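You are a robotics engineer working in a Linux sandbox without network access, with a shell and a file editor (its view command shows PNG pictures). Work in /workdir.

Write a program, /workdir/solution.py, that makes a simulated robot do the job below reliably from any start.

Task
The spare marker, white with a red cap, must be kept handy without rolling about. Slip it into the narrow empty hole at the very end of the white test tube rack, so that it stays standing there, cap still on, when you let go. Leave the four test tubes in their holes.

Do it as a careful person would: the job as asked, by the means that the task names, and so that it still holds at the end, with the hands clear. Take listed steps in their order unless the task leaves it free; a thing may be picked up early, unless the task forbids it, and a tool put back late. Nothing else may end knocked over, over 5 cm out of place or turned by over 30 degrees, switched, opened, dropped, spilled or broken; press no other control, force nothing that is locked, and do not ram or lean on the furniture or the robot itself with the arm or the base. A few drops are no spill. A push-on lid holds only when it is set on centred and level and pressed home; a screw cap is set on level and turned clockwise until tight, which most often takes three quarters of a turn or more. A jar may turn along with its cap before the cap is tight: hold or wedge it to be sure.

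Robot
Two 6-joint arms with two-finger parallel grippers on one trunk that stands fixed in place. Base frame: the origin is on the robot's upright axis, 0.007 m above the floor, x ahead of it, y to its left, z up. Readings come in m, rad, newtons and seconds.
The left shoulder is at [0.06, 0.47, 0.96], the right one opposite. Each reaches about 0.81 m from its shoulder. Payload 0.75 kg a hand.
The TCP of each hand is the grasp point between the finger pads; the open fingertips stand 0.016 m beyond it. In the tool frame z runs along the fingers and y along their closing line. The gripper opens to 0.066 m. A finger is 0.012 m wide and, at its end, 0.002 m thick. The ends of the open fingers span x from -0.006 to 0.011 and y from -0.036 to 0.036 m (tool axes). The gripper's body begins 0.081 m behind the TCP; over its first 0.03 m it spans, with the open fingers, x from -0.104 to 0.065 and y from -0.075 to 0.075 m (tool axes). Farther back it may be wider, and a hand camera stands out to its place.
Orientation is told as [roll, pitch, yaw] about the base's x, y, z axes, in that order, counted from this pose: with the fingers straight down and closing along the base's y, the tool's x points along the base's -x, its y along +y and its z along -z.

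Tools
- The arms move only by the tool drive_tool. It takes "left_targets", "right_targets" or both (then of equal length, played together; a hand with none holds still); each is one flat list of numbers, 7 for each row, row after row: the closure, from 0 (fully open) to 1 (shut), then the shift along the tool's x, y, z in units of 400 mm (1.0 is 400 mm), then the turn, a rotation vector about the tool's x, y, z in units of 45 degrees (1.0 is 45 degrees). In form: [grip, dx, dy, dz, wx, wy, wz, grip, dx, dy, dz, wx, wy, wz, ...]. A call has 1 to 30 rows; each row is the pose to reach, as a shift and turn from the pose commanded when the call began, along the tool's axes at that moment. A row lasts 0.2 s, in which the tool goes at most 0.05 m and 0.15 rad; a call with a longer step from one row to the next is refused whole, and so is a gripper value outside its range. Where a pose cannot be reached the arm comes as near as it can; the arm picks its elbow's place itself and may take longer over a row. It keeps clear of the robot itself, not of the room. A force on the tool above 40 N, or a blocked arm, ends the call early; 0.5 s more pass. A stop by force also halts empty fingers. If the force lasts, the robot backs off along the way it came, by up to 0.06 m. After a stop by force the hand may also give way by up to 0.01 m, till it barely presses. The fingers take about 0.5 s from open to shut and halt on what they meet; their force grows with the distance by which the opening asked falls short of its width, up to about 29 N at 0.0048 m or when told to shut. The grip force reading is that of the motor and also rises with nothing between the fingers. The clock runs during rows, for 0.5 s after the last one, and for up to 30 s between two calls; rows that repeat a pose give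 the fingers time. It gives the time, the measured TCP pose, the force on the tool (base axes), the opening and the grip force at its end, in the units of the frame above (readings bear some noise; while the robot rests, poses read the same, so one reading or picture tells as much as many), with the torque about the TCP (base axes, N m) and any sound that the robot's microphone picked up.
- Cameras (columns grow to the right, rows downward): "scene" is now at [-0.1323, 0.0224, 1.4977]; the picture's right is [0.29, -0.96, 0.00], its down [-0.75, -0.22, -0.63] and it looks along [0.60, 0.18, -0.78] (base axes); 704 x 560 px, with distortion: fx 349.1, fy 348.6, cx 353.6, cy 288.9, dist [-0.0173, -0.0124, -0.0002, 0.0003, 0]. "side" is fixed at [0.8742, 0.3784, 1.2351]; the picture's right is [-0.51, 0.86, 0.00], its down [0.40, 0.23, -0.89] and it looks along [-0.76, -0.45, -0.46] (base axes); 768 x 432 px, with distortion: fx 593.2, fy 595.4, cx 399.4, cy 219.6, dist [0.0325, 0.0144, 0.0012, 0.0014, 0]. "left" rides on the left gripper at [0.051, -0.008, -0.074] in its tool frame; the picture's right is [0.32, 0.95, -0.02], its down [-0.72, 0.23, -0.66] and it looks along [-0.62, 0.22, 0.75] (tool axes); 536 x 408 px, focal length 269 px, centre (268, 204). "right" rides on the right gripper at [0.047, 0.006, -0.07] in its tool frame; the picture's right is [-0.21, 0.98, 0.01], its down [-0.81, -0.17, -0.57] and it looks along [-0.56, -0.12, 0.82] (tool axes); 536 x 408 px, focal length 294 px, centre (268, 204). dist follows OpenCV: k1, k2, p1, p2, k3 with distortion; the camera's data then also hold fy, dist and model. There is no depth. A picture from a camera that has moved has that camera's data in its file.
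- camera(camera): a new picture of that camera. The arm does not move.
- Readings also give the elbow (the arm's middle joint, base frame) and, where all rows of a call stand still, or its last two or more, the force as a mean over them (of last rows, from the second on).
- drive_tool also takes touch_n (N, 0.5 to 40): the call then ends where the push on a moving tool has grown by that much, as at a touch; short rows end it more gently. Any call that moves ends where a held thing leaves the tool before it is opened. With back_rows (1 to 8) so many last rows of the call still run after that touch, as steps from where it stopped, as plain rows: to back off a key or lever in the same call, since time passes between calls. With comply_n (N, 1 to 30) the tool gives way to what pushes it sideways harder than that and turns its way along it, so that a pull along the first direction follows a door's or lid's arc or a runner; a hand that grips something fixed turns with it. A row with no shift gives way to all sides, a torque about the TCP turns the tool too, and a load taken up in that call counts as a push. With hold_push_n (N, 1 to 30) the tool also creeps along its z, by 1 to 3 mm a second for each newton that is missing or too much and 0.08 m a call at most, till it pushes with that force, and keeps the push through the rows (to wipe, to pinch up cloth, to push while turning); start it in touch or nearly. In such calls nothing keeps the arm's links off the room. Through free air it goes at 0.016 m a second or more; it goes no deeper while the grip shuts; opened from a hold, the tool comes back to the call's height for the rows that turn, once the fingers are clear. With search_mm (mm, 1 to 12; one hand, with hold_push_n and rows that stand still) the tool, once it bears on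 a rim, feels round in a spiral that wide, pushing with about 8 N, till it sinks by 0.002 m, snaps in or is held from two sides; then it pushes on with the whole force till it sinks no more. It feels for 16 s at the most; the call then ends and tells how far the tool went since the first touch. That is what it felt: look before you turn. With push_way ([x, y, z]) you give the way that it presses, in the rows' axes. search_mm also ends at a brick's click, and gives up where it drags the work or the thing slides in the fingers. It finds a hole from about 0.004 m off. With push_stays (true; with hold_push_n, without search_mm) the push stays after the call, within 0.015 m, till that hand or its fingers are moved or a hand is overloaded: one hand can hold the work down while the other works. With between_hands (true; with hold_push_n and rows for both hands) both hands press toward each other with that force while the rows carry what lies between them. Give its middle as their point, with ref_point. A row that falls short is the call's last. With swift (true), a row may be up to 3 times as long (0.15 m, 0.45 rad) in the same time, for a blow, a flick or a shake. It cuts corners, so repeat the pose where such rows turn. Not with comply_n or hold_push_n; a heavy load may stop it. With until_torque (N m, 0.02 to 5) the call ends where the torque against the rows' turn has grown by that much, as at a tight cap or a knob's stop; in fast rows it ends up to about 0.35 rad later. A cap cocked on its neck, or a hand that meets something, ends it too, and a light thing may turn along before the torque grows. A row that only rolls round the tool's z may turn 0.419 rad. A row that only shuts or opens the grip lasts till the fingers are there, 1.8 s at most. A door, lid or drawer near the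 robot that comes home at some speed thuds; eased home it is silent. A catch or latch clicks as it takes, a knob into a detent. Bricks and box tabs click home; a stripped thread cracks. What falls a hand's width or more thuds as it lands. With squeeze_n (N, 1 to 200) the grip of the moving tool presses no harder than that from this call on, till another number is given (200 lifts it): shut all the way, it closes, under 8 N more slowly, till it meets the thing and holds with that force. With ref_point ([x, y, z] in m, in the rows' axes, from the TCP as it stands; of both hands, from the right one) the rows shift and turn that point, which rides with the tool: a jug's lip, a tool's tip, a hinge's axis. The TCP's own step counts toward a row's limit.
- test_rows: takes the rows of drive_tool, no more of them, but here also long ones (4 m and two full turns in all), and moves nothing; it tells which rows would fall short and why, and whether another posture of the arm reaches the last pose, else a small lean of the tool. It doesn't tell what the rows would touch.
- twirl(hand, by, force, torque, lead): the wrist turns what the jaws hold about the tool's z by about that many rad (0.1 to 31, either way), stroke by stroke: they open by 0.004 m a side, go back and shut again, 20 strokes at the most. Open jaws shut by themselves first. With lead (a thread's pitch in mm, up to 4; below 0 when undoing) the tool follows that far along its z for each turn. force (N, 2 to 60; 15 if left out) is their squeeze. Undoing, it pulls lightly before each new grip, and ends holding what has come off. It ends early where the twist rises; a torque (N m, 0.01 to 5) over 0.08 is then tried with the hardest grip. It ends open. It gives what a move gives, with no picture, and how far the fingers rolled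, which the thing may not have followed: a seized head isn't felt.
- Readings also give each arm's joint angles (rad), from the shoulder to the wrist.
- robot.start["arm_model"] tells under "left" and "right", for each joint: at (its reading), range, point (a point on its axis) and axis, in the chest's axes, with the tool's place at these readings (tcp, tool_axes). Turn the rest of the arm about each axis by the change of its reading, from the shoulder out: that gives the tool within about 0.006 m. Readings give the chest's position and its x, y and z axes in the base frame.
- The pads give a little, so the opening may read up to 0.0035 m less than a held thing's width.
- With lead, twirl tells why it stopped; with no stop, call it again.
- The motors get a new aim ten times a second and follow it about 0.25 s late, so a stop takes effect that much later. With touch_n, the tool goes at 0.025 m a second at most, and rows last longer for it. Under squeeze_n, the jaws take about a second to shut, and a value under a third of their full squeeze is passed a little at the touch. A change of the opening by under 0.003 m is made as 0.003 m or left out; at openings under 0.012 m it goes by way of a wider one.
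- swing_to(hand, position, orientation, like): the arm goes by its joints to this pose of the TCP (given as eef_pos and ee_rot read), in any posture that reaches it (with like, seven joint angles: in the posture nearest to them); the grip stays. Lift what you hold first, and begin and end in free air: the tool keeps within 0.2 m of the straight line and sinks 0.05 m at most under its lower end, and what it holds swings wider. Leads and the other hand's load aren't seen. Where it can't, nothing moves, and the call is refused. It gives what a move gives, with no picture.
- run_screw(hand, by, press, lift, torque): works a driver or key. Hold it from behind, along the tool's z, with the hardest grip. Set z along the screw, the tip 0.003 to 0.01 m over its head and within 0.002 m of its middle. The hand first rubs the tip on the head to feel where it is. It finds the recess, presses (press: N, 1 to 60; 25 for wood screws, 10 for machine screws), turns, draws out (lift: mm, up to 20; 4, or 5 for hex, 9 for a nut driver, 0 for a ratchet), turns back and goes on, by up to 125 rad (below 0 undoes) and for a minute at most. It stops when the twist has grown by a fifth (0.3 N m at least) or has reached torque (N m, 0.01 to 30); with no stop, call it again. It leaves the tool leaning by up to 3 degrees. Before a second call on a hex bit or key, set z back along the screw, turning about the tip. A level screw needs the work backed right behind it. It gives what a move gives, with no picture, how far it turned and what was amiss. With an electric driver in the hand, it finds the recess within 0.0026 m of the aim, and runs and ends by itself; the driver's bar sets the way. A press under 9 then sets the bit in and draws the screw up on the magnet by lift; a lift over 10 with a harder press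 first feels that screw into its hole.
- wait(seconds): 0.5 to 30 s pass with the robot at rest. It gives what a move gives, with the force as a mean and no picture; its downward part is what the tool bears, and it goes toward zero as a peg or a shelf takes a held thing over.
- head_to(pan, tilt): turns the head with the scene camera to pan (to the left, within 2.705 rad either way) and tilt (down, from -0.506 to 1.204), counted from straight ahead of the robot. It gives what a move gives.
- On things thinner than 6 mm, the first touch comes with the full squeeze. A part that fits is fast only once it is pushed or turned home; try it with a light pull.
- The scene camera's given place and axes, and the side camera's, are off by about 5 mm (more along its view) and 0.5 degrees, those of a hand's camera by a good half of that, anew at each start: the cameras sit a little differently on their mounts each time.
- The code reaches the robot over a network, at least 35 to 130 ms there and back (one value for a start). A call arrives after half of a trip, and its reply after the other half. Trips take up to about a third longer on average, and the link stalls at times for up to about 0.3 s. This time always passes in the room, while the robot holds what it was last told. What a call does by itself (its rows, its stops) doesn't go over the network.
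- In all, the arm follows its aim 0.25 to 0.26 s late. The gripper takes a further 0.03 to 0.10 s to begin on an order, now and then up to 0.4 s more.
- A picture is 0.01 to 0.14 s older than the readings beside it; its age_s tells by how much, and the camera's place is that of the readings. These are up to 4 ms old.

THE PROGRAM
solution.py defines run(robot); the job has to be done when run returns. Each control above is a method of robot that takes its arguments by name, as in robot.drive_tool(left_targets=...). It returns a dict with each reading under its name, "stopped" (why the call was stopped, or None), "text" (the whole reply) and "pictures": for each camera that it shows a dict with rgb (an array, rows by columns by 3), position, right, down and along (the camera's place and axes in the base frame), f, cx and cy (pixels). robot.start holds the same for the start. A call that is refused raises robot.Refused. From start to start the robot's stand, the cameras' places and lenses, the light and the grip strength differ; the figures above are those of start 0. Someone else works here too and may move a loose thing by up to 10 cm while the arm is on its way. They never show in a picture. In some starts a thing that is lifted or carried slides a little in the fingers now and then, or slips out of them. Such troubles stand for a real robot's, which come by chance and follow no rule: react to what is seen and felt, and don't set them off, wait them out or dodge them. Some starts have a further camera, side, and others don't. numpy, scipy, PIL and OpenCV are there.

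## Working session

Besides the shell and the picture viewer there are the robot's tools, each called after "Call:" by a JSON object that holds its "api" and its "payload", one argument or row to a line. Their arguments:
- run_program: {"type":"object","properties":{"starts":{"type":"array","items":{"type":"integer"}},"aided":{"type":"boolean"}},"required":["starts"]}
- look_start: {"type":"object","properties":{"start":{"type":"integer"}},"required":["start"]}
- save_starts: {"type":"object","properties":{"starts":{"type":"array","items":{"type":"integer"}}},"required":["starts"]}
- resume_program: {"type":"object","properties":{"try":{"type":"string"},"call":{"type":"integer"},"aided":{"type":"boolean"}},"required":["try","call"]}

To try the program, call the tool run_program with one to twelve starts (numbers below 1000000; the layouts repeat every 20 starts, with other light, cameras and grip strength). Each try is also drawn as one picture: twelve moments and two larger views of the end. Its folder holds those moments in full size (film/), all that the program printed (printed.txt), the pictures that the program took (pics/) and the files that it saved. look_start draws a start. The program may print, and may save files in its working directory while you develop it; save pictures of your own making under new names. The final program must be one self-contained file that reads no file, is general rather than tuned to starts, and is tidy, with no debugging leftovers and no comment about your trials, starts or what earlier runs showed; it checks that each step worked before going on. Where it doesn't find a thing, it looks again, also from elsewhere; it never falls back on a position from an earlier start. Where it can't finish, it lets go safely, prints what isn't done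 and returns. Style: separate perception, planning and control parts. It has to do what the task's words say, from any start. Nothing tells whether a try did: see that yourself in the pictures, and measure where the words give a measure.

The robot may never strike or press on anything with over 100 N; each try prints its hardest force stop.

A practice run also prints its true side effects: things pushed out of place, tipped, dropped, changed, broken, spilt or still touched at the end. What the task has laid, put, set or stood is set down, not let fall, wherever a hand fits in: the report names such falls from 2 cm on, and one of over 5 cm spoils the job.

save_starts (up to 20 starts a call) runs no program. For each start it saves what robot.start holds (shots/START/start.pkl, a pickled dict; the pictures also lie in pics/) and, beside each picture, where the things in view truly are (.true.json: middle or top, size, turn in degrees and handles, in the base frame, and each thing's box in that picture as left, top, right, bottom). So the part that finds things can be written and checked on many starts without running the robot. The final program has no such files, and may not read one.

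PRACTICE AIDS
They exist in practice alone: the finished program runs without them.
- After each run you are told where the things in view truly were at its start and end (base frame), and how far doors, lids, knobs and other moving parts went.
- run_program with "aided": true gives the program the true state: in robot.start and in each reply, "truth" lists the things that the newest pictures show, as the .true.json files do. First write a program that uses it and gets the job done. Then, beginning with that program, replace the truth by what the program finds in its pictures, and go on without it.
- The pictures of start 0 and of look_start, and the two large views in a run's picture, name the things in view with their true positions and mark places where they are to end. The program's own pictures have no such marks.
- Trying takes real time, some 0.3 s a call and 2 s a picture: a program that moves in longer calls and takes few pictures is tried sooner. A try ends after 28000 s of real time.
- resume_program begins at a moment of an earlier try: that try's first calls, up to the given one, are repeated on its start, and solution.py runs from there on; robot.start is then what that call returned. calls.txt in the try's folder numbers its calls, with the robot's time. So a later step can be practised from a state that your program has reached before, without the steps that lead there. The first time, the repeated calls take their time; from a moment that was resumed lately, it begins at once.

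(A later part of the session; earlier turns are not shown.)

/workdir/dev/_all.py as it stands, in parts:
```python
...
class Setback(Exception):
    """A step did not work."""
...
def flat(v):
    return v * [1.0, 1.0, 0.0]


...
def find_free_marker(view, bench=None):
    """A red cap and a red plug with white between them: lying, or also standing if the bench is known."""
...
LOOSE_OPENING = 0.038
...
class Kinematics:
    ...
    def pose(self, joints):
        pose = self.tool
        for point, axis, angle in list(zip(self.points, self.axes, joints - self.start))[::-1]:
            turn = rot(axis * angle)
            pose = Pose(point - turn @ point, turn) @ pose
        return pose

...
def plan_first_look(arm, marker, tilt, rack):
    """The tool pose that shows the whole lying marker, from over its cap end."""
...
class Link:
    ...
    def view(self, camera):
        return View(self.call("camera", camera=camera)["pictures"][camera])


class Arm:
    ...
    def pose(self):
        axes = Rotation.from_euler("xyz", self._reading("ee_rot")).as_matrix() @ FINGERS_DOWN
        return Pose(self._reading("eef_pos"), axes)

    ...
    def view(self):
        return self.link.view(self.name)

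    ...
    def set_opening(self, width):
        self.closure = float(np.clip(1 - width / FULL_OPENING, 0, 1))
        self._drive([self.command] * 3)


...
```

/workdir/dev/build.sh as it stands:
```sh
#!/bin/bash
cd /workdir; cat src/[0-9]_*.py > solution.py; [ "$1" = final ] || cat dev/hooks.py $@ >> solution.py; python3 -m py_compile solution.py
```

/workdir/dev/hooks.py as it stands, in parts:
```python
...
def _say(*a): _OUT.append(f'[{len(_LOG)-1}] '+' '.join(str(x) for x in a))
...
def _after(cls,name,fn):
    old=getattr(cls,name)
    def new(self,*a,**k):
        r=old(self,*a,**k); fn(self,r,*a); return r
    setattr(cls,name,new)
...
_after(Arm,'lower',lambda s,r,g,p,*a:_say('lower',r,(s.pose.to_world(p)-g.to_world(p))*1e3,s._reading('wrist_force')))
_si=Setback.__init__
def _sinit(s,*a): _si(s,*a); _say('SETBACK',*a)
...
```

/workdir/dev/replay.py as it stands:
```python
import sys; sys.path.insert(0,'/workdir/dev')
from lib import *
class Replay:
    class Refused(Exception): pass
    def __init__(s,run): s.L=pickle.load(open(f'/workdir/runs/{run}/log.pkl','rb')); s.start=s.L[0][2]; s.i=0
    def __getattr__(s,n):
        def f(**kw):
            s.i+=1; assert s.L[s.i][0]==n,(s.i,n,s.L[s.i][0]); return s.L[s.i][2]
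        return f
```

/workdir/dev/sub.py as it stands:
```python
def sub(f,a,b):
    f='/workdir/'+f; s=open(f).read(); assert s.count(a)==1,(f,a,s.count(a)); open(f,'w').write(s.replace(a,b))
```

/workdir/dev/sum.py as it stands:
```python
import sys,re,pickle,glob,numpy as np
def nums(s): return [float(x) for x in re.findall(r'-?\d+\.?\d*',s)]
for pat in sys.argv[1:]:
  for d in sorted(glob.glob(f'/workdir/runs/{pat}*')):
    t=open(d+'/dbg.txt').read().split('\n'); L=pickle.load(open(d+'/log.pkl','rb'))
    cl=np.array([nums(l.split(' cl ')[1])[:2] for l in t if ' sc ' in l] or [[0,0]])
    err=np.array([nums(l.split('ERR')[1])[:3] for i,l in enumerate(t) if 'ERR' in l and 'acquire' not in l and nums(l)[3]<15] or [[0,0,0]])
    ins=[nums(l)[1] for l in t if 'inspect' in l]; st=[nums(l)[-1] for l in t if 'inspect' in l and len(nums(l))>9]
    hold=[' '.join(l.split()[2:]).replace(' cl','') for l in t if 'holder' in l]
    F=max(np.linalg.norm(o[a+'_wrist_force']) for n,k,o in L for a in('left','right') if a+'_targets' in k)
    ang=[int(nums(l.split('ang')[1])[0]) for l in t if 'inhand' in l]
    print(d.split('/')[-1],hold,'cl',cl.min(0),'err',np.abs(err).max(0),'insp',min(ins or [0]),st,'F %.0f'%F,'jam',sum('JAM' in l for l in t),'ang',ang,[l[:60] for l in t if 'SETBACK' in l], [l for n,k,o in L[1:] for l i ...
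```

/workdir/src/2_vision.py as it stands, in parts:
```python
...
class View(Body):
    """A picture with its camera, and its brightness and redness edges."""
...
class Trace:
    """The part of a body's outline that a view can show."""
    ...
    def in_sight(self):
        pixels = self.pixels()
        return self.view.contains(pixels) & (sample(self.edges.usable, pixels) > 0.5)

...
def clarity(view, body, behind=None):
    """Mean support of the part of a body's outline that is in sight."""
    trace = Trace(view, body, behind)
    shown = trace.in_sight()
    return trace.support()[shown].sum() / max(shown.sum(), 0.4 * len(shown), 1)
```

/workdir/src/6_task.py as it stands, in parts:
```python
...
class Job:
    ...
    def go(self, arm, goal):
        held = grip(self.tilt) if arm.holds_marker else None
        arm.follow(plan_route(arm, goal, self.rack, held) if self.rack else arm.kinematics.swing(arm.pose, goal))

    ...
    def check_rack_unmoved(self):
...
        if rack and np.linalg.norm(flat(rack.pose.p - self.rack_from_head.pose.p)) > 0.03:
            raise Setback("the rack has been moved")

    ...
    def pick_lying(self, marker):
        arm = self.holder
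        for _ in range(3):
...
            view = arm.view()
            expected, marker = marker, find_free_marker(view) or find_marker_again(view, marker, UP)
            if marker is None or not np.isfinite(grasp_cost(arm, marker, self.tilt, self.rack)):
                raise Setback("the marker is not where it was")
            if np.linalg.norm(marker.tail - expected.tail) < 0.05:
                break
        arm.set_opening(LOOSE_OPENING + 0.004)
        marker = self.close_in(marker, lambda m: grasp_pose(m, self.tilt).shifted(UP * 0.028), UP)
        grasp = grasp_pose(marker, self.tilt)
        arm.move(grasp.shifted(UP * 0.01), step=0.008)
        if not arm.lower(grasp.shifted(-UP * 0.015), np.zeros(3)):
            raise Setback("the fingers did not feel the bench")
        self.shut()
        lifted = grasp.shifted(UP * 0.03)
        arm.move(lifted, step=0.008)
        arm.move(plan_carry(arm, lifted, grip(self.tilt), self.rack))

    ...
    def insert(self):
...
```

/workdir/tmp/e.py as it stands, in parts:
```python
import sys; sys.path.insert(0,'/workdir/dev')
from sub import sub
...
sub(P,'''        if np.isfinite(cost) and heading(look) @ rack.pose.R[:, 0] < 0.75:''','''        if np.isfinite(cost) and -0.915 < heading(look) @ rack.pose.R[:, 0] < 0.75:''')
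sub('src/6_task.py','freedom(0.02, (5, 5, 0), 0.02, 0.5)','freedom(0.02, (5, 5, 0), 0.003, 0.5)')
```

```bash
cd /workdir && python3 - <<'E'
import sys; sys.path.insert(0,'/workdir/dev')
from sub import sub
T='src/6_task.py'
sub(T,'''        rack = find_rack_on_bench(self.link.view("scene"), self.home.bench)
        if rack and np.linalg.norm(flat(rack.pose.p - self.rack_from_head.pose.p)) > 0.03:
            raise''','''        view, before = self.link.view("scene"), self.rack_from_head
        now = find_rack_on_bench(view, self.home.bench) or before
        elsewhere = np.linalg.norm(flat(now.pose.p - before.pose.p)) > 0.03
        if elsewhere and clarity(view, now) > clarity(view, before) + 0.1:
            raise''')
sub(T,'''        arm.set_opening(LOOSE_OPENING + 0.004)
''','''        arm.set_opening(LOOSE_OPENING + 0.004)
''')
sub(T,'''            self.go(arm, plan_first_look(arm, marker, self.tilt, self.rack))
''','''            self.go(arm, plan_first_look(arm, marker, self.tilt, self.rack))
            self.check_rack_unmoved()
''')
sub('dev/hooks.py',"_si=Setback.__init__","""def _chk(j,r):
    v=View(_LOG[-1][2]['pictures']['scene']); b=j.rack_from_head; _say('rackcheck %.2f vis %.2f'%(clarity(v,b),Trace(v,b).in_sight().mean()),_N[-1] and ((_N[-1].pose.p-b.pose.p)*1e3,'%.2f'%clarity(v,_N[-1])))
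_N=[]; _fr=find_rack_on_bench
def find_rack_on_bench(*a): _N.append(_fr(*a)); return _N[-1]
_after(Job,'check_rack_unmoved',_chk)
_si=Setback.__init__""")
E
dev/build.sh
```

```text
(no output)
```

Call:
{"api": "run_program", "payload": {
  "starts": [400,401,402,403,404,405,406,407,408,409,410,418]
}}

```text
start 400: the program ran to its end; ended at 172 s after 95 calls; force stops 0; side effects: none; picture: runs/014_start400/film.png
truly, at the start (base frame, m): marker middle [0.376, -0.014, 0.8], turned -91.0 degrees; sixth rack hole top [0.491, 0.123, 0.797], turned -87.0 degrees; test tube middle [0.487, 0.201, 0.872], turned -87.0 degrees; test tube middle [0.488, 0.175, 0.872], turned -87.0 degrees; test tube middle [0.485, 0.227, 0.872], turned -87.0 degrees; test tube middle [0.484, 0.253, 0.872], turned -87.0 degrees; test tube rack middle [0.488, 0.188, 0.83], turned -87.0 degrees; marker cap middle [0.324, -0.013, 0.8], turned -91.0 degrees; conical flask middle [0.63, 0.108, 0.865], turned -116.0 degrees; lab beaker middle [0.646, 0.322, 0.84], turned -24.0 degrees; lab beaker middle [0.716, 0.244, 0.84], turned -103.0 degrees; bottle cap middle [0.688, 0.456, 0.946], turned -79.0 degrees; stirring rod middle [0.567, -0.275, 0.796], turned -87.0 degrees; sample bottle middle [0.688, 0.456, 0.872], turned -79.0 degrees; conical flask middle [0.658, -0.128, 0.865], turned -121.0 degrees; conical flask middle [0.744, 0.004, 0.865], turned -117.0 degrees
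truly, at the end (base frame, m): marker middle [0.493, 0.123, 0.859], turned 31.0 degrees; sixth rack hole top [0.491, 0.123, 0.797], turned -87.0 degrees; test tube middle [0.484, 0.253, 0.872], turned -87.0 degrees; test tube middle [0.485, 0.227, 0.872], turned -87.0 degrees; test tube middle [0.487, 0.201, 0.872], turned -87.0 degrees; test tube middle [0.488, 0.175, 0.872], turned -87.0 degrees; marker cap middle [0.493, 0.123, 0.911], turned 31.0 degrees; test tube rack middle [0.488, 0.188, 0.83], turned -87.0 degrees; stirring rod middle [0.567, -0.275, 0.796], turned -87.0 degrees; lab beaker middle [0.646, 0.322, 0.84], turned -24.0 degrees; bottle cap middle [0.688, 0.456, 0.946], turned -79.0 degrees; bottle cap middle [0.653, 0.554, 0.946], turned -98.0 degrees
truly, parts that move: right glassware cupboard door turns from 0 (shut) to 108 (open) degrees: 0 at the start, 0 to 0 on the way, 0 at the end; left glassware cupboard door turns from 0 (shut) to 108 (open) degrees: 0 at the start, 0 to 0 on the way, 0 at the end
Starting again: stopped in row 5 (left hand): the held thing left the tool; the commanded pose is now the measured one
The marker stands in the end hole of the rack.

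start 401: the program ran to its end; ended at 124 s after 71 calls; force stops 0; side effects: none; picture: runs/014_start401/film.png
truly, at the start (base frame, m): marker middle [0.364, -0.003, 0.8], turned -89.0 degrees; sixth rack hole top [0.48, 0.139, 0.797], turned -89.0 degrees; test tube middle [0.476, 0.269, 0.872], turned -89.0 degrees; test tube middle [0.477, 0.243, 0.872], turned -89.0 degrees; test tube middle [0.478, 0.217, 0.872], turned -89.0 degrees; test tube middle [0.478, 0.191, 0.872], turned -89.0 degrees; marker cap middle [0.312, -0.004, 0.8], turned -89.0 degrees; test tube rack middle [0.478, 0.204, 0.83], turned -89.0 degrees; bottle cap middle [0.664, 0.48, 0.946], turned -66.0 degrees; lab beaker middle [0.663, 0.224, 0.84], turned -76.0 degrees; stirring rod middle [0.541, -0.276, 0.796], turned -120.0 degrees; conical flask middle [0.663, -0.134, 0.865], turned -104.0 degrees; bottle cap middle [0.622, 0.574, 0.946], turned -97.0 degrees; sample bottle middle [0.664, 0.48, 0.872], turned -66.0 degrees; conical flask middle [0.689, 0.111, 0.865], turned -55.0 degrees; lab beaker middle [0.725, 0.393, 0.84], turned -64.0 degrees
truly, at the end (base frame, m): marker middle [0.482, 0.134, 0.859], turned 22.0 degrees; sixth rack hole top [0.481, 0.137, 0.797], turned -89.0 degrees; test tube middle [0.477, 0.267, 0.872], turned -89.0 degrees; test tube middle [0.478, 0.241, 0.872], turned -89.0 degrees; test tube middle [0.479, 0.215, 0.872], turned -89.0 degrees; test tube middle [0.479, 0.189, 0.872], turned -89.0 degrees; marker cap middle [0.482, 0.134, 0.912], turned 22.0 degrees; test tube rack middle [0.479, 0.202, 0.83], turned -89.0 degrees; stirring rod middle [0.541, -0.276, 0.796], turned -120.0 degrees; bottle cap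 middle [0.664, 0.48, 0.946], turned -66.0 degrees; sample bottle middle [0.664, 0.48, 0.872], turned -66.0 degrees; lab beaker middle [0.663, 0.224, 0.84], turned -76.0 degrees
truly, parts that move: right glassware cupboard door turns from 0 (shut) to 108 (open) degrees: 0 at the start, 0 to 0 on the way, 0 at the end; left glassware cupboard door turns from 0 (shut) to 108 (open) degrees: 0 at the start, 0 to 0 on the way, 0 at the end; dial turns from 0 (shut) to 355 (open) degrees: 0 at the start, 0 to 0 on the way, 0 at the end
The marker stands in the end hole of the rack.

start 402: the program ran to its end; ended at 130 s after 74 calls; force stops 0; side effects: none; picture: runs/014_start402/film.png
truly, at the start (base frame, m): marker middle [0.345, -0.052, 0.806], turned -83.0 degrees; sixth rack hole top [0.428, 0.097, 0.803], turned -91.0 degrees; test tube middle [0.429, 0.149, 0.878], turned -91.0 degrees; test tube middle [0.43, 0.175, 0.878], turned -91.0 degrees; marker cap middle [0.293, -0.058, 0.806], turned -83.0 degrees; test tube middle [0.431, 0.201, 0.878], turned -91.0 degrees; test tube middle [0.431, 0.227, 0.878], turned -91.0 degrees; test tube rack middle [0.43, 0.162, 0.836], turned -91.0 degrees; conical flask middle [0.585, 0.141, 0.871], turned -20.0 degrees; lab beaker middle [0.556, 0.261, 0.846], turned -138.0 degrees; stirring rod middle [0.587, -0.199, 0.802], turned -67.0 degrees; conical flask middle [0.643, -0.04, 0.871], turned -86.0 degrees
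truly, at the end (base frame, m): marker middle [0.431, 0.098, 0.865], turned 100.0 degrees; sixth rack hole top [0.429, 0.097, 0.803], turned -91.0 degrees; test tube middle [0.431, 0.227, 0.878], turned -91.0 degrees; test tube middle [0.431, 0.201, 0.878], turned -91.0 degrees; test tube middle [0.43, 0.175, 0.878], turned -91.0 degrees; test tube middle [0.43, 0.149, 0.878], turned -91.0 degrees; marker cap middle [0.431, 0.098, 0.918], turned 100.0 degrees; test tube rack middle [0.43, 0.162, 0.836], turned -91.0 degrees; lab beaker middle [0.556, 0.261, 0.846], turned -138.0 degrees; sample bottle middle [0.598, 0.452, 0.878], turned -67.0 degrees; sample bottle middle [0.546, 0.547, 0.878], turned -91.0 degrees; conical flask middle [0.585, 0.141, 0.871], turned -20.0 degrees; stirring rod middle [0.587, -0.199, 0.802], turned -67.0 degrees
truly, parts that move: right glassware cupboard door turns from 0 (shut) to 108 (open) degrees: 0 at the start, 0 to 0 on the way, 0 at the end
The marker stands in the end hole of the rack.

start 403: the program ran to its end; ended at 180 s after 98 calls; force stops 0; side effects: none; picture: runs/014_start403/film.png
truly, at the start (base frame, m): marker middle [0.343, -0.03, 0.811], turned -88.0 degrees; sixth rack hole top [0.483, 0.113, 0.808], turned -79.0 degrees; test tube middle [0.458, 0.241, 0.883], turned -79.0 degrees; test tube middle [0.463, 0.215, 0.883], turned -79.0 degrees; test tube middle [0.468, 0.19, 0.883], turned -79.0 degrees; test tube middle [0.473, 0.164, 0.883], turned -79.0 degrees; test tube rack middle [0.471, 0.177, 0.841], turned -79.0 degrees; marker cap middle [0.291, -0.032, 0.811], turned -88.0 degrees; conical flask middle [0.576, 0.066, 0.876], turned -62.0 degrees; lab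 beaker middle [0.607, 0.33, 0.851], turned -44.0 degrees; bottle cap middle [0.621, 0.454, 0.957], turned -27.0 degrees; stirring rod middle [0.543, -0.177, 0.807], turned -69.0 degrees; lab beaker middle [0.672, 0.215, 0.851], turned -49.0 degrees; conical flask middle [0.618, -0.146, 0.876], turned -113.0 degrees; sample bottle middle [0.621, 0.455, 0.883], turned -27.0 degrees; bottle cap middle [0.596, 0.549, 0.957], turned -96.0 degrees
truly, at the end (base frame, m): marker middle [0.484, 0.114, 0.87], turned 138.0 degrees; sixth rack hole top [0.483, 0.113, 0.808], turned -79.0 degrees; test tube middle [0.458, 0.241, 0.883], turned -79.0 degrees; test tube middle [0.463, 0.215, 0.883], turned -79.0 degrees; test tube middle [0.468, 0.19, 0.883], turned -79.0 degrees; test tube middle [0.473, 0.164, 0.883], turned -79.0 degrees; marker cap middle [0.484, 0.114, 0.923], turned 138.0 degrees; test tube rack middle [0.471, 0.177, 0.841], turned -79.0 degrees; bottle cap middle [0.621, 0.454, 0.957], turned -27.0 degrees; bottle cap middle [0.596, 0.549, 0.957], turned -96.0 degrees; lab beaker middle [0.607, 0.33, 0.851], turned -44.0 degrees; stirring rod middle [0.543, -0.177, 0.807], turned -69.0 degrees; sample bottle middle [0.621, 0.455, 0.883], turned -27.0 degrees; sample bottle middle [0.596, 0.549, 0.883], turned -96.0 degrees; conical flask middle [0.618, -0.146, 0.876], turned -113.0 degrees; dial middle [0.676, -0.359, 0.852], turned to 0.0 degrees (shut 0.0, open 355.0)
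truly, parts that move: right glassware cupboard door turns from 0 (shut) to 108 (open) degrees: 0 at the start, 0 to 0 on the way, 0 at the end; dial turns from 0 (shut) to 355 (open) degrees: 0 at the start, 0 to 0 on the way, 0 at the end
Starting again: stopped in row 1 (right hand): the held thing left the tool; the commanded pose is now the measured one
The marker stands in the end hole of the rack.

start 404: the program ran to its end; ended at 130 s after 75 calls; force stops 0; side effects: none; picture: runs/014_start404/film.png
truly, at the start (base frame, m): marker middle [0.374, 0.0, 0.817], turned -87.0 degrees; sixth rack hole top [0.485, 0.152, 0.814], turned -101.0 degrees; marker cap middle [0.322, -0.002, 0.817], turned -87.0 degrees; test tube middle [0.495, 0.203, 0.889], turned -101.0 degrees; test tube middle [0.5, 0.228, 0.889], turned -101.0 degrees; test tube middle [0.505, 0.254, 0.889], turned -101.0 degrees; test tube middle [0.51, 0.279, 0.889], turned -101.0 degrees; test tube rack middle [0.498, 0.215, 0.847], turned -101.0 degrees; lab beaker middle [0.623, 0.296, 0.857], turned -84.0 degrees
truly, at the end (base frame, m): marker middle [0.48, 0.151, 0.876], turned 6.0 degrees; sixth rack hole top [0.482, 0.152, 0.814], turned -102.0 degrees; test tube middle [0.51, 0.279, 0.889], turned -102.0 degrees; test tube middle [0.504, 0.253, 0.889], turned -102.0 degrees; test tube middle [0.499, 0.228, 0.889], turned -102.0 degrees; marker cap middle [0.48, 0.151, 0.929], turned 6.0 degrees; test tube middle [0.493, 0.203, 0.889], turned -102.0 degrees; test tube rack middle [0.496, 0.215, 0.847], turned -102.0 degrees; lab beaker middle [0.623, 0.296, 0.857], turned -84.0 degrees; bottle cap middle [0.662, 0.479, 0.963], turned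 -91.0 degrees; stirring rod middle [0.628, -0.236, 0.813], turned -78.0 degrees; sample bottle middle [0.662, 0.479, 0.889], turned -91.0 degrees
truly, parts that move: right glassware cupboard door turns from 0 (shut) to 108 (open) degrees: 0 at the start, 0 to 0 on the way, 0 at the end; left glassware cupboard door turns from 0 (shut) to 108 (open) degrees: 0 at the start, 0 to 0 on the way, 0 at the end; dial turns from 0 (shut) to 355 (open) degrees: 0 at the start, 0 to 0 on the way, 0 at the end
The marker stands in the end hole of the rack.

start 405: the program ran to its end; ended at 129 s after 68 calls; force stops 0; side effects: none; picture: runs/014_start405/film.png
truly, at the start (base frame, m): marker middle [0.327, -0.127, 0.805], turned -96.0 degrees; sixth rack hole top [0.477, -0.014, 0.802], turned -79.0 degrees; test tube middle [0.456, 0.088, 0.877], turned -79.0 degrees; test tube middle [0.461, 0.063, 0.877], turned -79.0 degrees; test tube middle [0.451, 0.114, 0.877], turned -79.0 degrees; test tube middle [0.466, 0.037, 0.877], turned -79.0 degrees; test tube rack middle [0.464, 0.05, 0.835], turned -79.0 degrees; marker cap middle [0.275, -0.121, 0.805], turned -96.0 degrees; conical flask middle [0.575, -0.283, 0.87], turned -143.0 degrees; stirring rod middle [0.508, -0.325, 0.801], turned -74.0 degrees; conical flask middle [0.585, -0.068, 0.87], turned -81.0 degrees; lab beaker middle [0.625, 0.17, 0.845], turned -33.0 degrees; lab beaker middle [0.676, 0.044, 0.845], turned -49.0 degrees; conical flask middle [0.705, -0.199, 0.87], turned -42.0 degrees; marker middle [0.682, -0.39, 0.805], turned 64.0 degrees; bottle cap middle [0.671, 0.306, 0.951], turned -131.0 degrees
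truly, at the end (base frame, m): marker middle [0.475, -0.012, 0.864], turned 110.0 degrees; sixth rack hole top [0.477, -0.014, 0.802], turned -79.0 degrees; test tube middle [0.451, 0.114, 0.877], turned -79.0 degrees; stirring rod middle [0.508, -0.325, 0.801], turned -74.0 degrees; test tube middle [0.456, 0.088, 0.877], turned -79.0 degrees; conical flask middle [0.575, -0.283, 0.87], turned -143.0 degrees; test tube middle [0.461, 0.063, 0.877], turned -79.0 degrees; bottle cap middle [0.653, 0.415, 0.951], turned -104.0 degrees; bottle cap middle [0.671, 0.306, 0.951], turned -131.0 degrees; test tube middle [0.466, 0.037, 0.877], turned -79.0 degrees; marker cap middle [0.475, -0.012, 0.916], turned 110.0 degrees; test tube rack middle [0.464, 0.05, 0.835], turned -79.0 degrees; sample bottle middle [0.653, 0.415, 0.877], turned -104.0 degrees; dial middle [0.616, -0.496, 0.845], turned to 0.0 degrees (shut 0.0, open 355.0); sample bottle middle [0.671, 0.306, 0.877], turned -131.0 degrees; lab beaker middle [0.625, 0.17, 0.845], turned -33.0 degrees
truly, parts that move: dial turns from 0 (shut) to 355 (open) degrees: 0 at the start, 0 to 0 on the way, 0 at the end; right glassware cupboard door turns from 0 (shut) to 108 (open) degrees: 0 at the start, 0 to 0 on the way, 0 at the end
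The marker stands in the end hole of the rack.

start 406: the program ran to its end; ended at 171 s after 85 calls; force stops 0; side effects: none; picture: runs/014_start406/film.png
truly, at the start (base frame, m): marker middle [0.31, -0.103, 0.817], turned -96.0 degrees; sixth rack hole top [0.422, 0.025, 0.814], turned -103.0 degrees; test tube middle [0.434, 0.076, 0.889], turned -103.0 degrees; test tube middle [0.44, 0.101, 0.889], turned -103.0 degrees; test tube middle [0.445, 0.126, 0.889], turned -103.0 degrees; test tube middle [0.451, 0.152, 0.889], turned -103.0 degrees; test tube rack middle [0.437, 0.088, 0.847], turned -103.0 degrees; marker cap middle [0.258, -0.098, 0.817], turned -96.0 degrees; stirring rod middle [0.517, -0.368, 0.813], turned -84.0 degrees; conical flask middle [0.624, -0.245, 0.882], turned -132.0 degrees; lab beaker middle [0.56, 0.127, 0.857], turned -73.0 degrees; conical flask middle [0.641, -0.127, 0.882], turned -59.0 degrees; dial middle [0.598, -0.473, 0.857], turned to 0.0 degrees (shut 0.0, open 355.0); conical flask middle [0.622, 0.032, 0.882], turned -44.0 degrees; marker middle [0.665, -0.367, 0.817], turned 64.0 degrees; kitchen timer middle [0.598, -0.473, 0.827], turned -111.0 degrees
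truly, at the end (base frame, m): marker middle [0.424, 0.026, 0.876], turned 105.0 degrees; sixth rack hole top [0.422, 0.025, 0.814], turned -103.0 degrees; test tube middle [0.451, 0.152, 0.889], turned -103.0 degrees; test tube middle [0.445, 0.126, 0.889], turned -103.0 degrees; test tube middle [0.44, 0.101, 0.889], turned -103.0 degrees; test tube middle [0.434, 0.076, 0.889], turned -103.0 degrees; marker cap middle [0.424, 0.026, 0.928], turned 105.0 degrees; stirring rod middle [0.517, -0.368, 0.813], turned -84.0 degrees; bottle cap middle [0.648, 0.34, 0.963], turned -85.0 degrees; test tube rack middle [0.437, 0.088, 0.847], turned -103.0 degrees; bottle cap middle [0.636, 0.438, 0.963], turned -104.0 degrees; lab beaker middle [0.56, 0.127, 0.857], turned -73.0 degrees; sample bottle middle [0.648, 0.34, 0.889], turned -85.0 degrees; dial middle [0.598, -0.473, 0.857], turned to 0.0 degrees (shut 0.0, open 355.0); conical flask middle [0.624, -0.245, 0.882], turned -132.0 degrees; sample bottle middle [0.636, 0.438, 0.889], turned -104.0 degrees
truly, parts that move: dial turns from 0 (shut) to 355 (open) degrees: 0 at the start, 0 to 0 on the way, 0 at the end; right glassware cupboard door turns from 0 (shut) to 108 (open) degrees: 0 at the start, 0 to 0 on the way, 0 at the end
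Starting again: stopped in row 1 (right hand): the held thing left the tool; the commanded pose is now the measured one
The marker stands in the end hole of the rack.

start 407: the program ran to its end; ended at 125 s after 71 calls; force stops 0; side effects: none; picture: runs/014_start407/film.png
truly, at the start (base frame, m): marker middle [0.307, -0.018, 0.803], turned -92.0 degrees; sixth rack hole top [0.446, 0.122, 0.8], turned -89.0 degrees; test tube middle [0.442, 0.252, 0.875], turned -89.0 degrees; test tube middle [0.443, 0.226, 0.875], turned -89.0 degrees; test tube middle [0.444, 0.2, 0.875], turned -89.0 degrees; test tube middle [0.444, 0.174, 0.875], turned -89.0 degrees; marker cap middle [0.255, -0.016, 0.803], turned -92.0 degrees; test tube rack middle [0.444, 0.187, 0.833], turned -89.0 degrees; conical flask middle [0.54, -0.136, 0.868], turned -84.0 degrees; stirring rod middle [0.465, -0.276, 0.799], turned -79.0 degrees; conical flask middle [0.556, 0.116, 0.868], turned -97.0 degrees; bottle cap middle [0.629, 0.446, 0.949], turned -41.0 degrees; lab beaker middle [0.631, 0.217, 0.843], turned -58.0 degrees; conical flask middle [0.671, -0.066, 0.868], turned -89.0 degrees; sample bottle middle [0.629, 0.446, 0.875], turned -41.0 degrees; bottle cap middle [0.601, 0.542, 0.949], turned -100.0 degrees
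truly, at the end (base frame, m): marker middle [0.444, 0.122, 0.862], turned 99.0 degrees; sixth rack hole top [0.446, 0.122, 0.8], turned -89.0 degrees; test tube middle [0.442, 0.252, 0.875], turned -89.0 degrees; test tube middle [0.443, 0.226, 0.875], turned -89.0 degrees; test tube middle [0.444, 0.2, 0.875], turned -89.0 degrees; test tube middle [0.444, 0.174, 0.875], turned -89.0 degrees; marker cap middle [0.444, 0.122, 0.914], turned 99.0 degrees; test tube rack middle [0.444, 0.187, 0.833], turned -89.0 degrees; stirring rod middle [0.465, -0.276, 0.799], turned -79.0 degrees; bottle cap middle [0.629, 0.446, 0.949], turned -41.0 degrees; bottle cap middle [0.601, 0.542, 0.949], turned -100.0 degrees; conical flask middle [0.54, -0.136, 0.868], turned -84.0 degrees; distiller power switch middle [0.601, -0.503, 0.889], turned to -0.0 degrees (shut 0.0, open 50.0); dial middle [0.616, -0.37, 0.843], turned to 0.0 degrees (shut 0.0, open 355.0); conical flask middle [0.556, 0.116, 0.868], turned -97.0 degrees; sample bottle middle [0.629, 0.446, 0.875], turned -41.0 degrees
truly, parts that move: dial turns from 0 (shut) to 355 (open) degrees: 0 at the start, 0 to 0 on the way, 0 at the end; right glassware cupboard door turns from 0 (shut) to 108 (open) degrees: 0 at the start, 0 to 0 on the way, 0 at the end; distiller power switch turns from 0 (shut) to 50 (open) degrees: -0 at the start, -0 to -0 on the way, -0 at the end
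The marker stands in the end hole of the rack.

start 408: the program ran to its end; ended at 133 s after 75 calls; force stops 0; side effects: none; picture: runs/014_start408/film.png
truly, at the start (base frame, m): marker middle [0.329, -0.097, 0.817], turned -97.0 degrees; sixth rack hole top [0.466, 0.019, 0.814], turned -92.0 degrees; marker cap middle [0.277, -0.09, 0.817], turned -97.0 degrees; test tube middle [0.47, 0.123, 0.889], turned -92.0 degrees; test tube middle [0.469, 0.097, 0.889], turned -92.0 degrees; test tube middle [0.471, 0.149, 0.889], turned -92.0 degrees; test tube middle [0.468, 0.071, 0.889], turned -92.0 degrees; test tube rack middle [0.468, 0.084, 0.847], turned -92.0 degrees; stirring rod middle [0.517, -0.357, 0.813], turned -88.0 degrees; conical flask middle [0.624, -0.252, 0.882], turned -123.0 degrees; conical flask middle [0.587, -0.041, 0.882], turned -139.0 degrees; conical flask middle [0.648, -0.144, 0.882], turned -82.0 degrees; dial middle [0.609, -0.472, 0.858], turned to 0.0 degrees (shut 0.0, open 355.0); marker middle [0.678, -0.368, 0.817], turned 63.0 degrees; lab beaker middle [0.622, 0.107, 0.857], turned -114.0 degrees; kitchen timer middle [0.609, -0.472, 0.827], turned -112.0 degrees
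truly, at the end (base frame, m): marker middle [0.47, 0.018, 0.876], turned 100.0 degrees; sixth rack hole top [0.467, 0.019, 0.814], turned -92.0 degrees; test tube middle [0.471, 0.149, 0.889], turned -92.0 degrees; test tube middle [0.47, 0.123, 0.889], turned -92.0 degrees; stirring rod middle [0.517, -0.357, 0.813], turned -88.0 degrees; test tube middle [0.47, 0.097, 0.889], turned -92.0 degrees; test tube middle [0.469, 0.071, 0.889], turned -92.0 degrees; marker cap middle [0.47, 0.018, 0.929], turned 100.0 degrees; test tube rack middle [0.469, 0.084, 0.847], turned -92.0 degrees; bottle cap middle [0.672, 0.332, 0.963], turned -43.0 degrees; bottle cap middle [0.667, 0.438, 0.963], turned -105.0 degrees; conical flask middle [0.624, -0.252, 0.882], turned -123.0 degrees; dial middle [0.609, -0.472, 0.858], turned to 0.0 degrees (shut 0.0, open 355.0); kitchen timer middle [0.609, -0.472, 0.827], turned -112.0 degrees; sample bottle middle [0.672, 0.332, 0.889], turned -43.0 degrees; sample bottle middle [0.667, 0.438, 0.889], turned -105.0 degrees
truly, parts that move: dial turns from 0 (shut) to 355 (open) degrees: 0 at the start, 0 to 0 on the way, 0 at the end; right glassware cupboard door turns from 0 (shut) to 108 (open) degrees: 0 at the start, 0 to 0 on the way, 0 at the end; distiller power switch turns from 0 (shut) to 50 (open) degrees: -0 at the start, -0 to -0 on the way, -0 at the end
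The marker stands in the end hole of the rack.

start 409: the program ran to its end; ended at 125 s after 66 calls; force stops 0; side effects: none; picture: runs/014_start409/film.png
truly, at the start (base frame, m): marker middle [0.335, -0.023, 0.807], turned -86.0 degrees; sixth rack hole top [0.422, 0.123, 0.803], turned -100.0 degrees; test tube middle [0.432, 0.175, 0.878], turned -100.0 degrees; test tube middle [0.436, 0.2, 0.878], turned -100.0 degrees; test tube middle [0.441, 0.226, 0.878], turned -100.0 degrees; test tube middle [0.446, 0.251, 0.878], turned -100.0 degrees; test tube rack middle [0.434, 0.187, 0.837], turned -100.0 degrees; lab beaker middle [0.559, 0.271, 0.847], turned -57.0 degrees; marker cap middle [0.283, -0.027, 0.807], turned -86.0 degrees; conical flask middle [0.582, 0.077, 0.872], turned -122.0 degrees; bottle cap middle [0.592, 0.472, 0.953], turned -126.0 degrees; lab beaker middle [0.656, 0.364, 0.847], turned 20.0 degrees; stirring rod middle [0.53, -0.207, 0.803], turned -109.0 degrees; sample bottle middle [0.592, 0.472, 0.878], turned -126.0 degrees; conical flask middle [0.694, -0.013, 0.872], turned -122.0 degrees; bottle cap middle [0.561, 0.567, 0.953], turned -93.0 degrees
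truly, at the end (base frame, m): marker middle [0.422, 0.125, 0.866], turned 99.0 degrees; sixth rack hole top [0.422, 0.124, 0.803], turned -100.0 degrees; test tube middle [0.446, 0.251, 0.878], turned -100.0 degrees; test tube middle [0.441, 0.226, 0.878], turned -100.0 degrees; test tube middle [0.436, 0.2, 0.878], turned -100.0 degrees; test tube middle [0.432, 0.175, 0.878], turned -100.0 degrees; marker cap middle [0.422, 0.125, 0.918], turned 99.0 degrees; test tube rack middle [0.434, 0.187, 0.837], turned -100.0 degrees; bottle cap middle [0.592, 0.472, 0.953], turned -126.0 degrees; lab beaker middle [0.559, 0.271, 0.847], turned -57.0 degrees; stirring rod middle [0.53, -0.207, 0.803], turned -109.0 degrees; sample bottle middle [0.592, 0.472, 0.878], turned -126.0 degrees; sample bottle middle [0.561, 0.567, 0.878], turned -93.0 degrees; lab beaker middle [0.656, 0.364, 0.847], turned 20.0 degrees; conical flask middle [0.582, 0.077, 0.872], turned -122.0 degrees
truly, parts that move: right glassware cupboard door turns from 0 (shut) to 108 (open) degrees: 0 at the start, 0 to 0 on the way, 0 at the end
The marker stands in the end hole of the rack.

start 410: the program ran to its end; ended at 129 s after 73 calls; force stops 0; side effects: none; picture: runs/014_start410/film.png
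truly, at the start (base frame, m): marker middle [0.32, -0.09, 0.812], turned -91.0 degrees; sixth rack hole top [0.419, 0.056, 0.808], turned -111.0 degrees; test tube middle [0.437, 0.104, 0.884], turned -111.0 degrees; test tube middle [0.446, 0.129, 0.884], turned -111.0 degrees; marker cap middle [0.268, -0.089, 0.812], turned -91.0 degrees; test tube middle [0.455, 0.153, 0.884], turned -111.0 degrees; test tube middle [0.464, 0.177, 0.884], turned -111.0 degrees; test tube rack middle [0.441, 0.116, 0.842], turned -111.0 degrees; stirring rod middle [0.473, -0.288, 0.808], turned -65.0 degrees; conical flask middle [0.604, -0.23, 0.877], turned -92.0 degrees; conical flask middle [0.579, 0.03, 0.877], turned -107.0 degrees; lab beaker middle [0.631, 0.163, 0.852], turned -138.0 degrees; conical flask middle [0.709, -0.112, 0.877], turned -100.0 degrees; lab beaker middle [0.613, 0.267, 0.852], turned -25.0 degrees
truly, at the end (base frame, m): marker middle [0.418, 0.057, 0.871], turned 108.0 degrees; sixth rack hole top [0.419, 0.056, 0.808], turned -111.0 degrees; test tube middle [0.464, 0.177, 0.884], turned -111.0 degrees; test tube middle [0.455, 0.153, 0.884], turned -111.0 degrees; test tube middle [0.446, 0.129, 0.884], turned -111.0 degrees; stirring rod middle [0.473, -0.288, 0.808], turned -65.0 degrees; test tube middle [0.437, 0.104, 0.884], turned -111.0 degrees; marker cap middle [0.418, 0.057, 0.923], turned 108.0 degrees; test tube rack middle [0.441, 0.116, 0.842], turned -111.0 degrees; bottle cap middle [0.601, 0.476, 0.958], turned -99.0 degrees; bottle cap middle [0.635, 0.369, 0.958], turned -118.0 degrees; conical flask middle [0.604, -0.23, 0.877], turned -92.0 degrees; lab beaker middle [0.613, 0.267, 0.852], turned -25.0 degrees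; sample bottle middle [0.601, 0.476, 0.883], turned -99.0 degrees; sample bottle middle [0.635, 0.369, 0.883], turned -118.0 degrees; dial middle [0.637, -0.435, 0.852], turned to 0.0 degrees (shut 0.0, open 355.0)
truly, parts that move: dial turns from 0 (shut) to 355 (open) degrees: 0 at the start, 0 to 0 on the way, 0 at the end; right glassware cupboard door turns from 0 (shut) to 108 (open) degrees: 0 at the start, 0 to 0 on the way, 0 at the end
The marker stands in the end hole of the rack.

start 418: the program ran to its end; ended at 128 s after 74 calls; force stops 0; side effects: none; picture: runs/014_start418/film.png
truly, at the start (base frame, m): marker middle [0.308, 0.015, 0.812], turned -87.0 degrees; sixth rack hole top [0.431, 0.167, 0.809], turned -69.0 degrees; test tube middle [0.394, 0.264, 0.884], turned -69.0 degrees; test tube middle [0.385, 0.289, 0.884], turned -69.0 degrees; test tube middle [0.403, 0.24, 0.884], turned -69.0 degrees; test tube middle [0.412, 0.216, 0.884], turned -69.0 degrees; marker cap middle [0.256, 0.012, 0.812], turned -87.0 degrees; test tube rack middle [0.408, 0.228, 0.842], turned -69.0 degrees; conical flask middle [0.59, 0.023, 0.877], turned -19.0 degrees; stirring rod middle [0.524, -0.247, 0.808], turned -80.0 degrees; conical flask middle [0.634, -0.089, 0.877], turned -87.0 degrees; bottle cap middle [0.586, 0.491, 0.958], turned -113.0 degrees; conical flask middle [0.648, 0.13, 0.877], turned -139.0 degrees; lab beaker middle [0.634, 0.286, 0.852], turned -71.0 degrees; dial middle [0.651, -0.304, 0.853], turned to 0.0 degrees (shut 0.0, open 355.0); marker middle [0.7, -0.189, 0.812], turned 74.0 degrees
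truly, at the end (base frame, m): marker middle [0.431, 0.171, 0.871], turned 45.0 degrees; sixth rack hole top [0.431, 0.168, 0.809], turned -69.0 degrees; test tube middle [0.384, 0.289, 0.884], turned -69.0 degrees; test tube middle [0.394, 0.265, 0.884], turned -69.0 degrees; test tube middle [0.403, 0.241, 0.884], turned -69.0 degrees; test tube middle [0.412, 0.216, 0.884], turned -69.0 degrees; marker cap middle [0.431, 0.171, 0.924], turned 45.0 degrees; test tube rack middle [0.408, 0.228, 0.842], turned -69.0 degrees; bottle cap middle [0.586, 0.491, 0.958], turned -113.0 degrees; stirring rod middle [0.524, -0.247, 0.808], turned -80.0 degrees; bottle cap middle [0.544, 0.601, 0.958], turned -94.0 degrees; sample bottle middle [0.586, 0.491, 0.884], turned -113.0 degrees; distiller power switch middle [0.649, -0.439, 0.898], turned to -0.0 degrees (shut 0.0, open 50.0); lab beaker middle [0.634, 0.286, 0.852], turned -71.0 degrees; dial middle [0.651, -0.304, 0.853], turned to 0.0 degrees (shut 0.0, open 355.0); lab beaker middle [0.636, 0.399, 0.852], turned -25.0 degrees
truly, parts that move: dial turns from 0 (shut) to 355 (open) degrees: 0 at the start, 0 to 0 on the way, 0 at the end; right glassware cupboard door turns from 0 (shut) to 108 (open) degrees: 0 at the start, 0 to 0 on the way, 0 at the end; left glassware cupboard door turns from 0 (shut) to 108 (open) degrees: 0 at the start, 0 to 0 on the way, 0 at the end; distiller power switch turns from 0 (shut) to 50 (open) degrees: -0 at the start, -0 to -0 on the way, -0 at the end
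The marker stands in the end hole of the rack.
```

```bash
cd /workdir && python3 dev/sum.py 014 | sed -E 's/ang \[[^]]*\]//; s/err \[[^]]*\]//' | cut -c1-260; for d in runs/014*; do grep -h rackcheck $d/dbg.txt | sed -E 's/rackcheck|array//g; s/ +/ /g' | tr '\n' ' '; echo; done
```

```text
014_start400 ['left 25 0.79', 'left 25 0.79'] cl [0.58 0.91]  insp 0.73 [0.96] F 26 jam 0  ['[21] SETBACK stopped in row 5 (left hand): the held thing le'] []
014_start401 ['left 25 0.85'] cl [0.58 0.9 ]  insp 0.72 [0.87] F 24 jam 0  [] []
014_start402 ['right 25 0.80'] cl [0.59 0.82]  insp 0.59 [0.94] F 20 jam 0  [] []
014_start403 ['right 25 0.82', 'right 25 0.84'] cl [0.65 0.87]  insp 0.61 [0.99] F 28 jam 0  ['[23] SETBACK stopped in row 1 (right hand): the held thing l'] []
014_start404 ['left 25 0.78'] cl [0.59 0.89]  insp 0.75 [0.88] F 23 jam 0  [] []
014_start405 ['right 25 0.83'] cl [0.72 0.84]  insp 0.68 [0.98] F 24 jam 0  [] []
014_start406 ['right 25 0.85', 'right 25 0.84'] cl [0.64 0.81]  insp 0.69 [0.98] F 20 jam 0  ['[22] SETBACK stopped in row 1 (right hand): the held thing l'] []
014_start407 ['right 25 0.82'] cl [0.68 0.8 ]  insp 0.71 [0.97] F 21 jam 0  [] []
014_start408 ['right 25 0.79'] cl [0.72 0.88]  insp 0.66 [0.99] F 24 jam 0  [] []
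014_start409 ['right 25 0.85'] cl [0.65 0.84]  insp 0.7 [0.99] F 22 jam 0  [] []
014_start410 ['right 25 0.80'] cl [0.67 0.88]  insp 0.66 [0.98] F 19 jam 0  [] []
014_start418 ['left 25 0.84'] cl [0.6 0.9]  insp 0.67 [0.99] F 25 jam 0  [] []
[9] 0.00 vis 0.00 None [30] 0.35 vis 0.19 None [45] 0.00 vis 0.00 None 
[9] 0.12 vis 0.08 None [24] 0.01 vis 0.02 None 
[9] 0.72 vis 1.00 (([-0.1, -0.1, 0.1]), '0.72') [25] 0.74 vis 1.00 (([ 0. , -0.1, -0. ]), '0.74') 
[9] 0.66 vis 1.00 (([ 0.1, 0.1, -0.1]), '0.66') [32] 0.62 vis 1.00 (([ 0. , -0.1, -0. ]), '0.62') [49] 0.65 vis 1.00 (([ 0.1, -0.1, -0.1]), '0.65') 
[9] 0.37 vis 0.28 None [28] 0.16 vis 0.09 None 
[9] 0.73 vis 1.00 (([ 0.3, -0. , -0.2]), '0.73') [24] 0.77 vis 1.00 (([ 0.5, 0.1, -0.5]), '0.76') 
[9] 0.76 vis 1.00 (([-0. , 0. , 0.1]), '0.77') [31] 0.73 vis 1.00 (([ 0.8, 0.2, -0.8]), '0.74') [45] 0.76 vis 1.00 (([-0.3, -0. , 0.3]), '0.76') 
[9] 0.63 vis 1.00 (([ 0.4, 0.1, -0.4]), '0.63') [26] 0.64 vis 1.00 (([-2. , -0.3, 2.3]), '0.64') 
[9] 0.73 vis 1.00 (([-0.1, -0.1, 0.5]), '0.73') [27] 0.74 vis 1.00 (([-1.5, -0.4, 1.6]), '0.74') 
[9] 0.69 vis 1.00 (([-0.5, -0.1, 0.7]), '0.69') [26] 0.70 vis 1.00 (([-0.5, -0.1, 0.6]), '0.70') 
[9] 0.65 vis 1.00 (([ 0.3, 0.2, -0.1]), '0.65') [26] 0.66 vis 1.00 (([-0.8, -0.1, 0.9]), '0.65') 
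[9] 0.20 vis 0.11 None [26] 0.01 vis 0.37 None 
```

```bash
cd /workdir && export OMP_NUM_THREADS=1; cat > tmp/q.py <<'E'
import sys; sys.path.insert(0,'/workdir/dev')
from replay import *
import _all
from multiprocessing import Pool
_all.CLEAR_RACK=-1
def one(r):
    L=Replay(r).L; V=[View(e[2]['pictures']['scene']) for e in L if e[0]=='camera' and e[1]['camera']=='scene']
    b=find_free_marker(V[0]).bench; R=[find_rack_on_bench(v,b) for v in V[:3]]
    return r,[(round(float(clarity(v,x)),2),round(float(np.linalg.norm(x.pose.p-R[0].pose.p)),2)) for v,x in zip(V,R)]
with Pool(2) as P:
    for o in P.map(one,['014_start400','014_start401','014_start404','014_start418']+[d.split('/')[-1] for d in sorted(glob.glob('runs/013*'))]): print(*o)
E
python3 tmp/q.py
```

```text
014_start400 [(0.7, 0.0), (0.28, 0.64), (0.7, 0.0)]
014_start401 [(0.69, 0.0), (0.31, 0.23), (0.26, 0.67)]
014_start404 [(0.63, 0.0), (0.25, 0.29), (0.24, 0.64)]
014_start418 [(0.76, 0.0), (0.3, 0.29), (0.34, 0.3)]
013_start200 [(0.71, 0.0), (0.27, 0.37), (0.65, 0.0)]
013_start201 [(0.73, 0.0), (0.35, 0.24), (0.66, 0.0)]
013_start203 [(0.72, 0.0), (0.22, 0.28), (0.63, 0.0)]
013_start204 [(0.74, 0.0), (0.26, 0.26), (0.68, 0.0)]
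013_start218 [(0.73, 0.0), (0.26, 0.69), (0.66, 0.0)]
013_start304 [(0.69, 0.0), (0.23, 0.33), (0.62, 0.0)]
013_start313 [(0.71, 0.0), (0.39, 0.28), (0.62, 0.0)]
013_start319 [(0.68, 0.0), (0.37, 0.31), (0.6, 0.0)]
```

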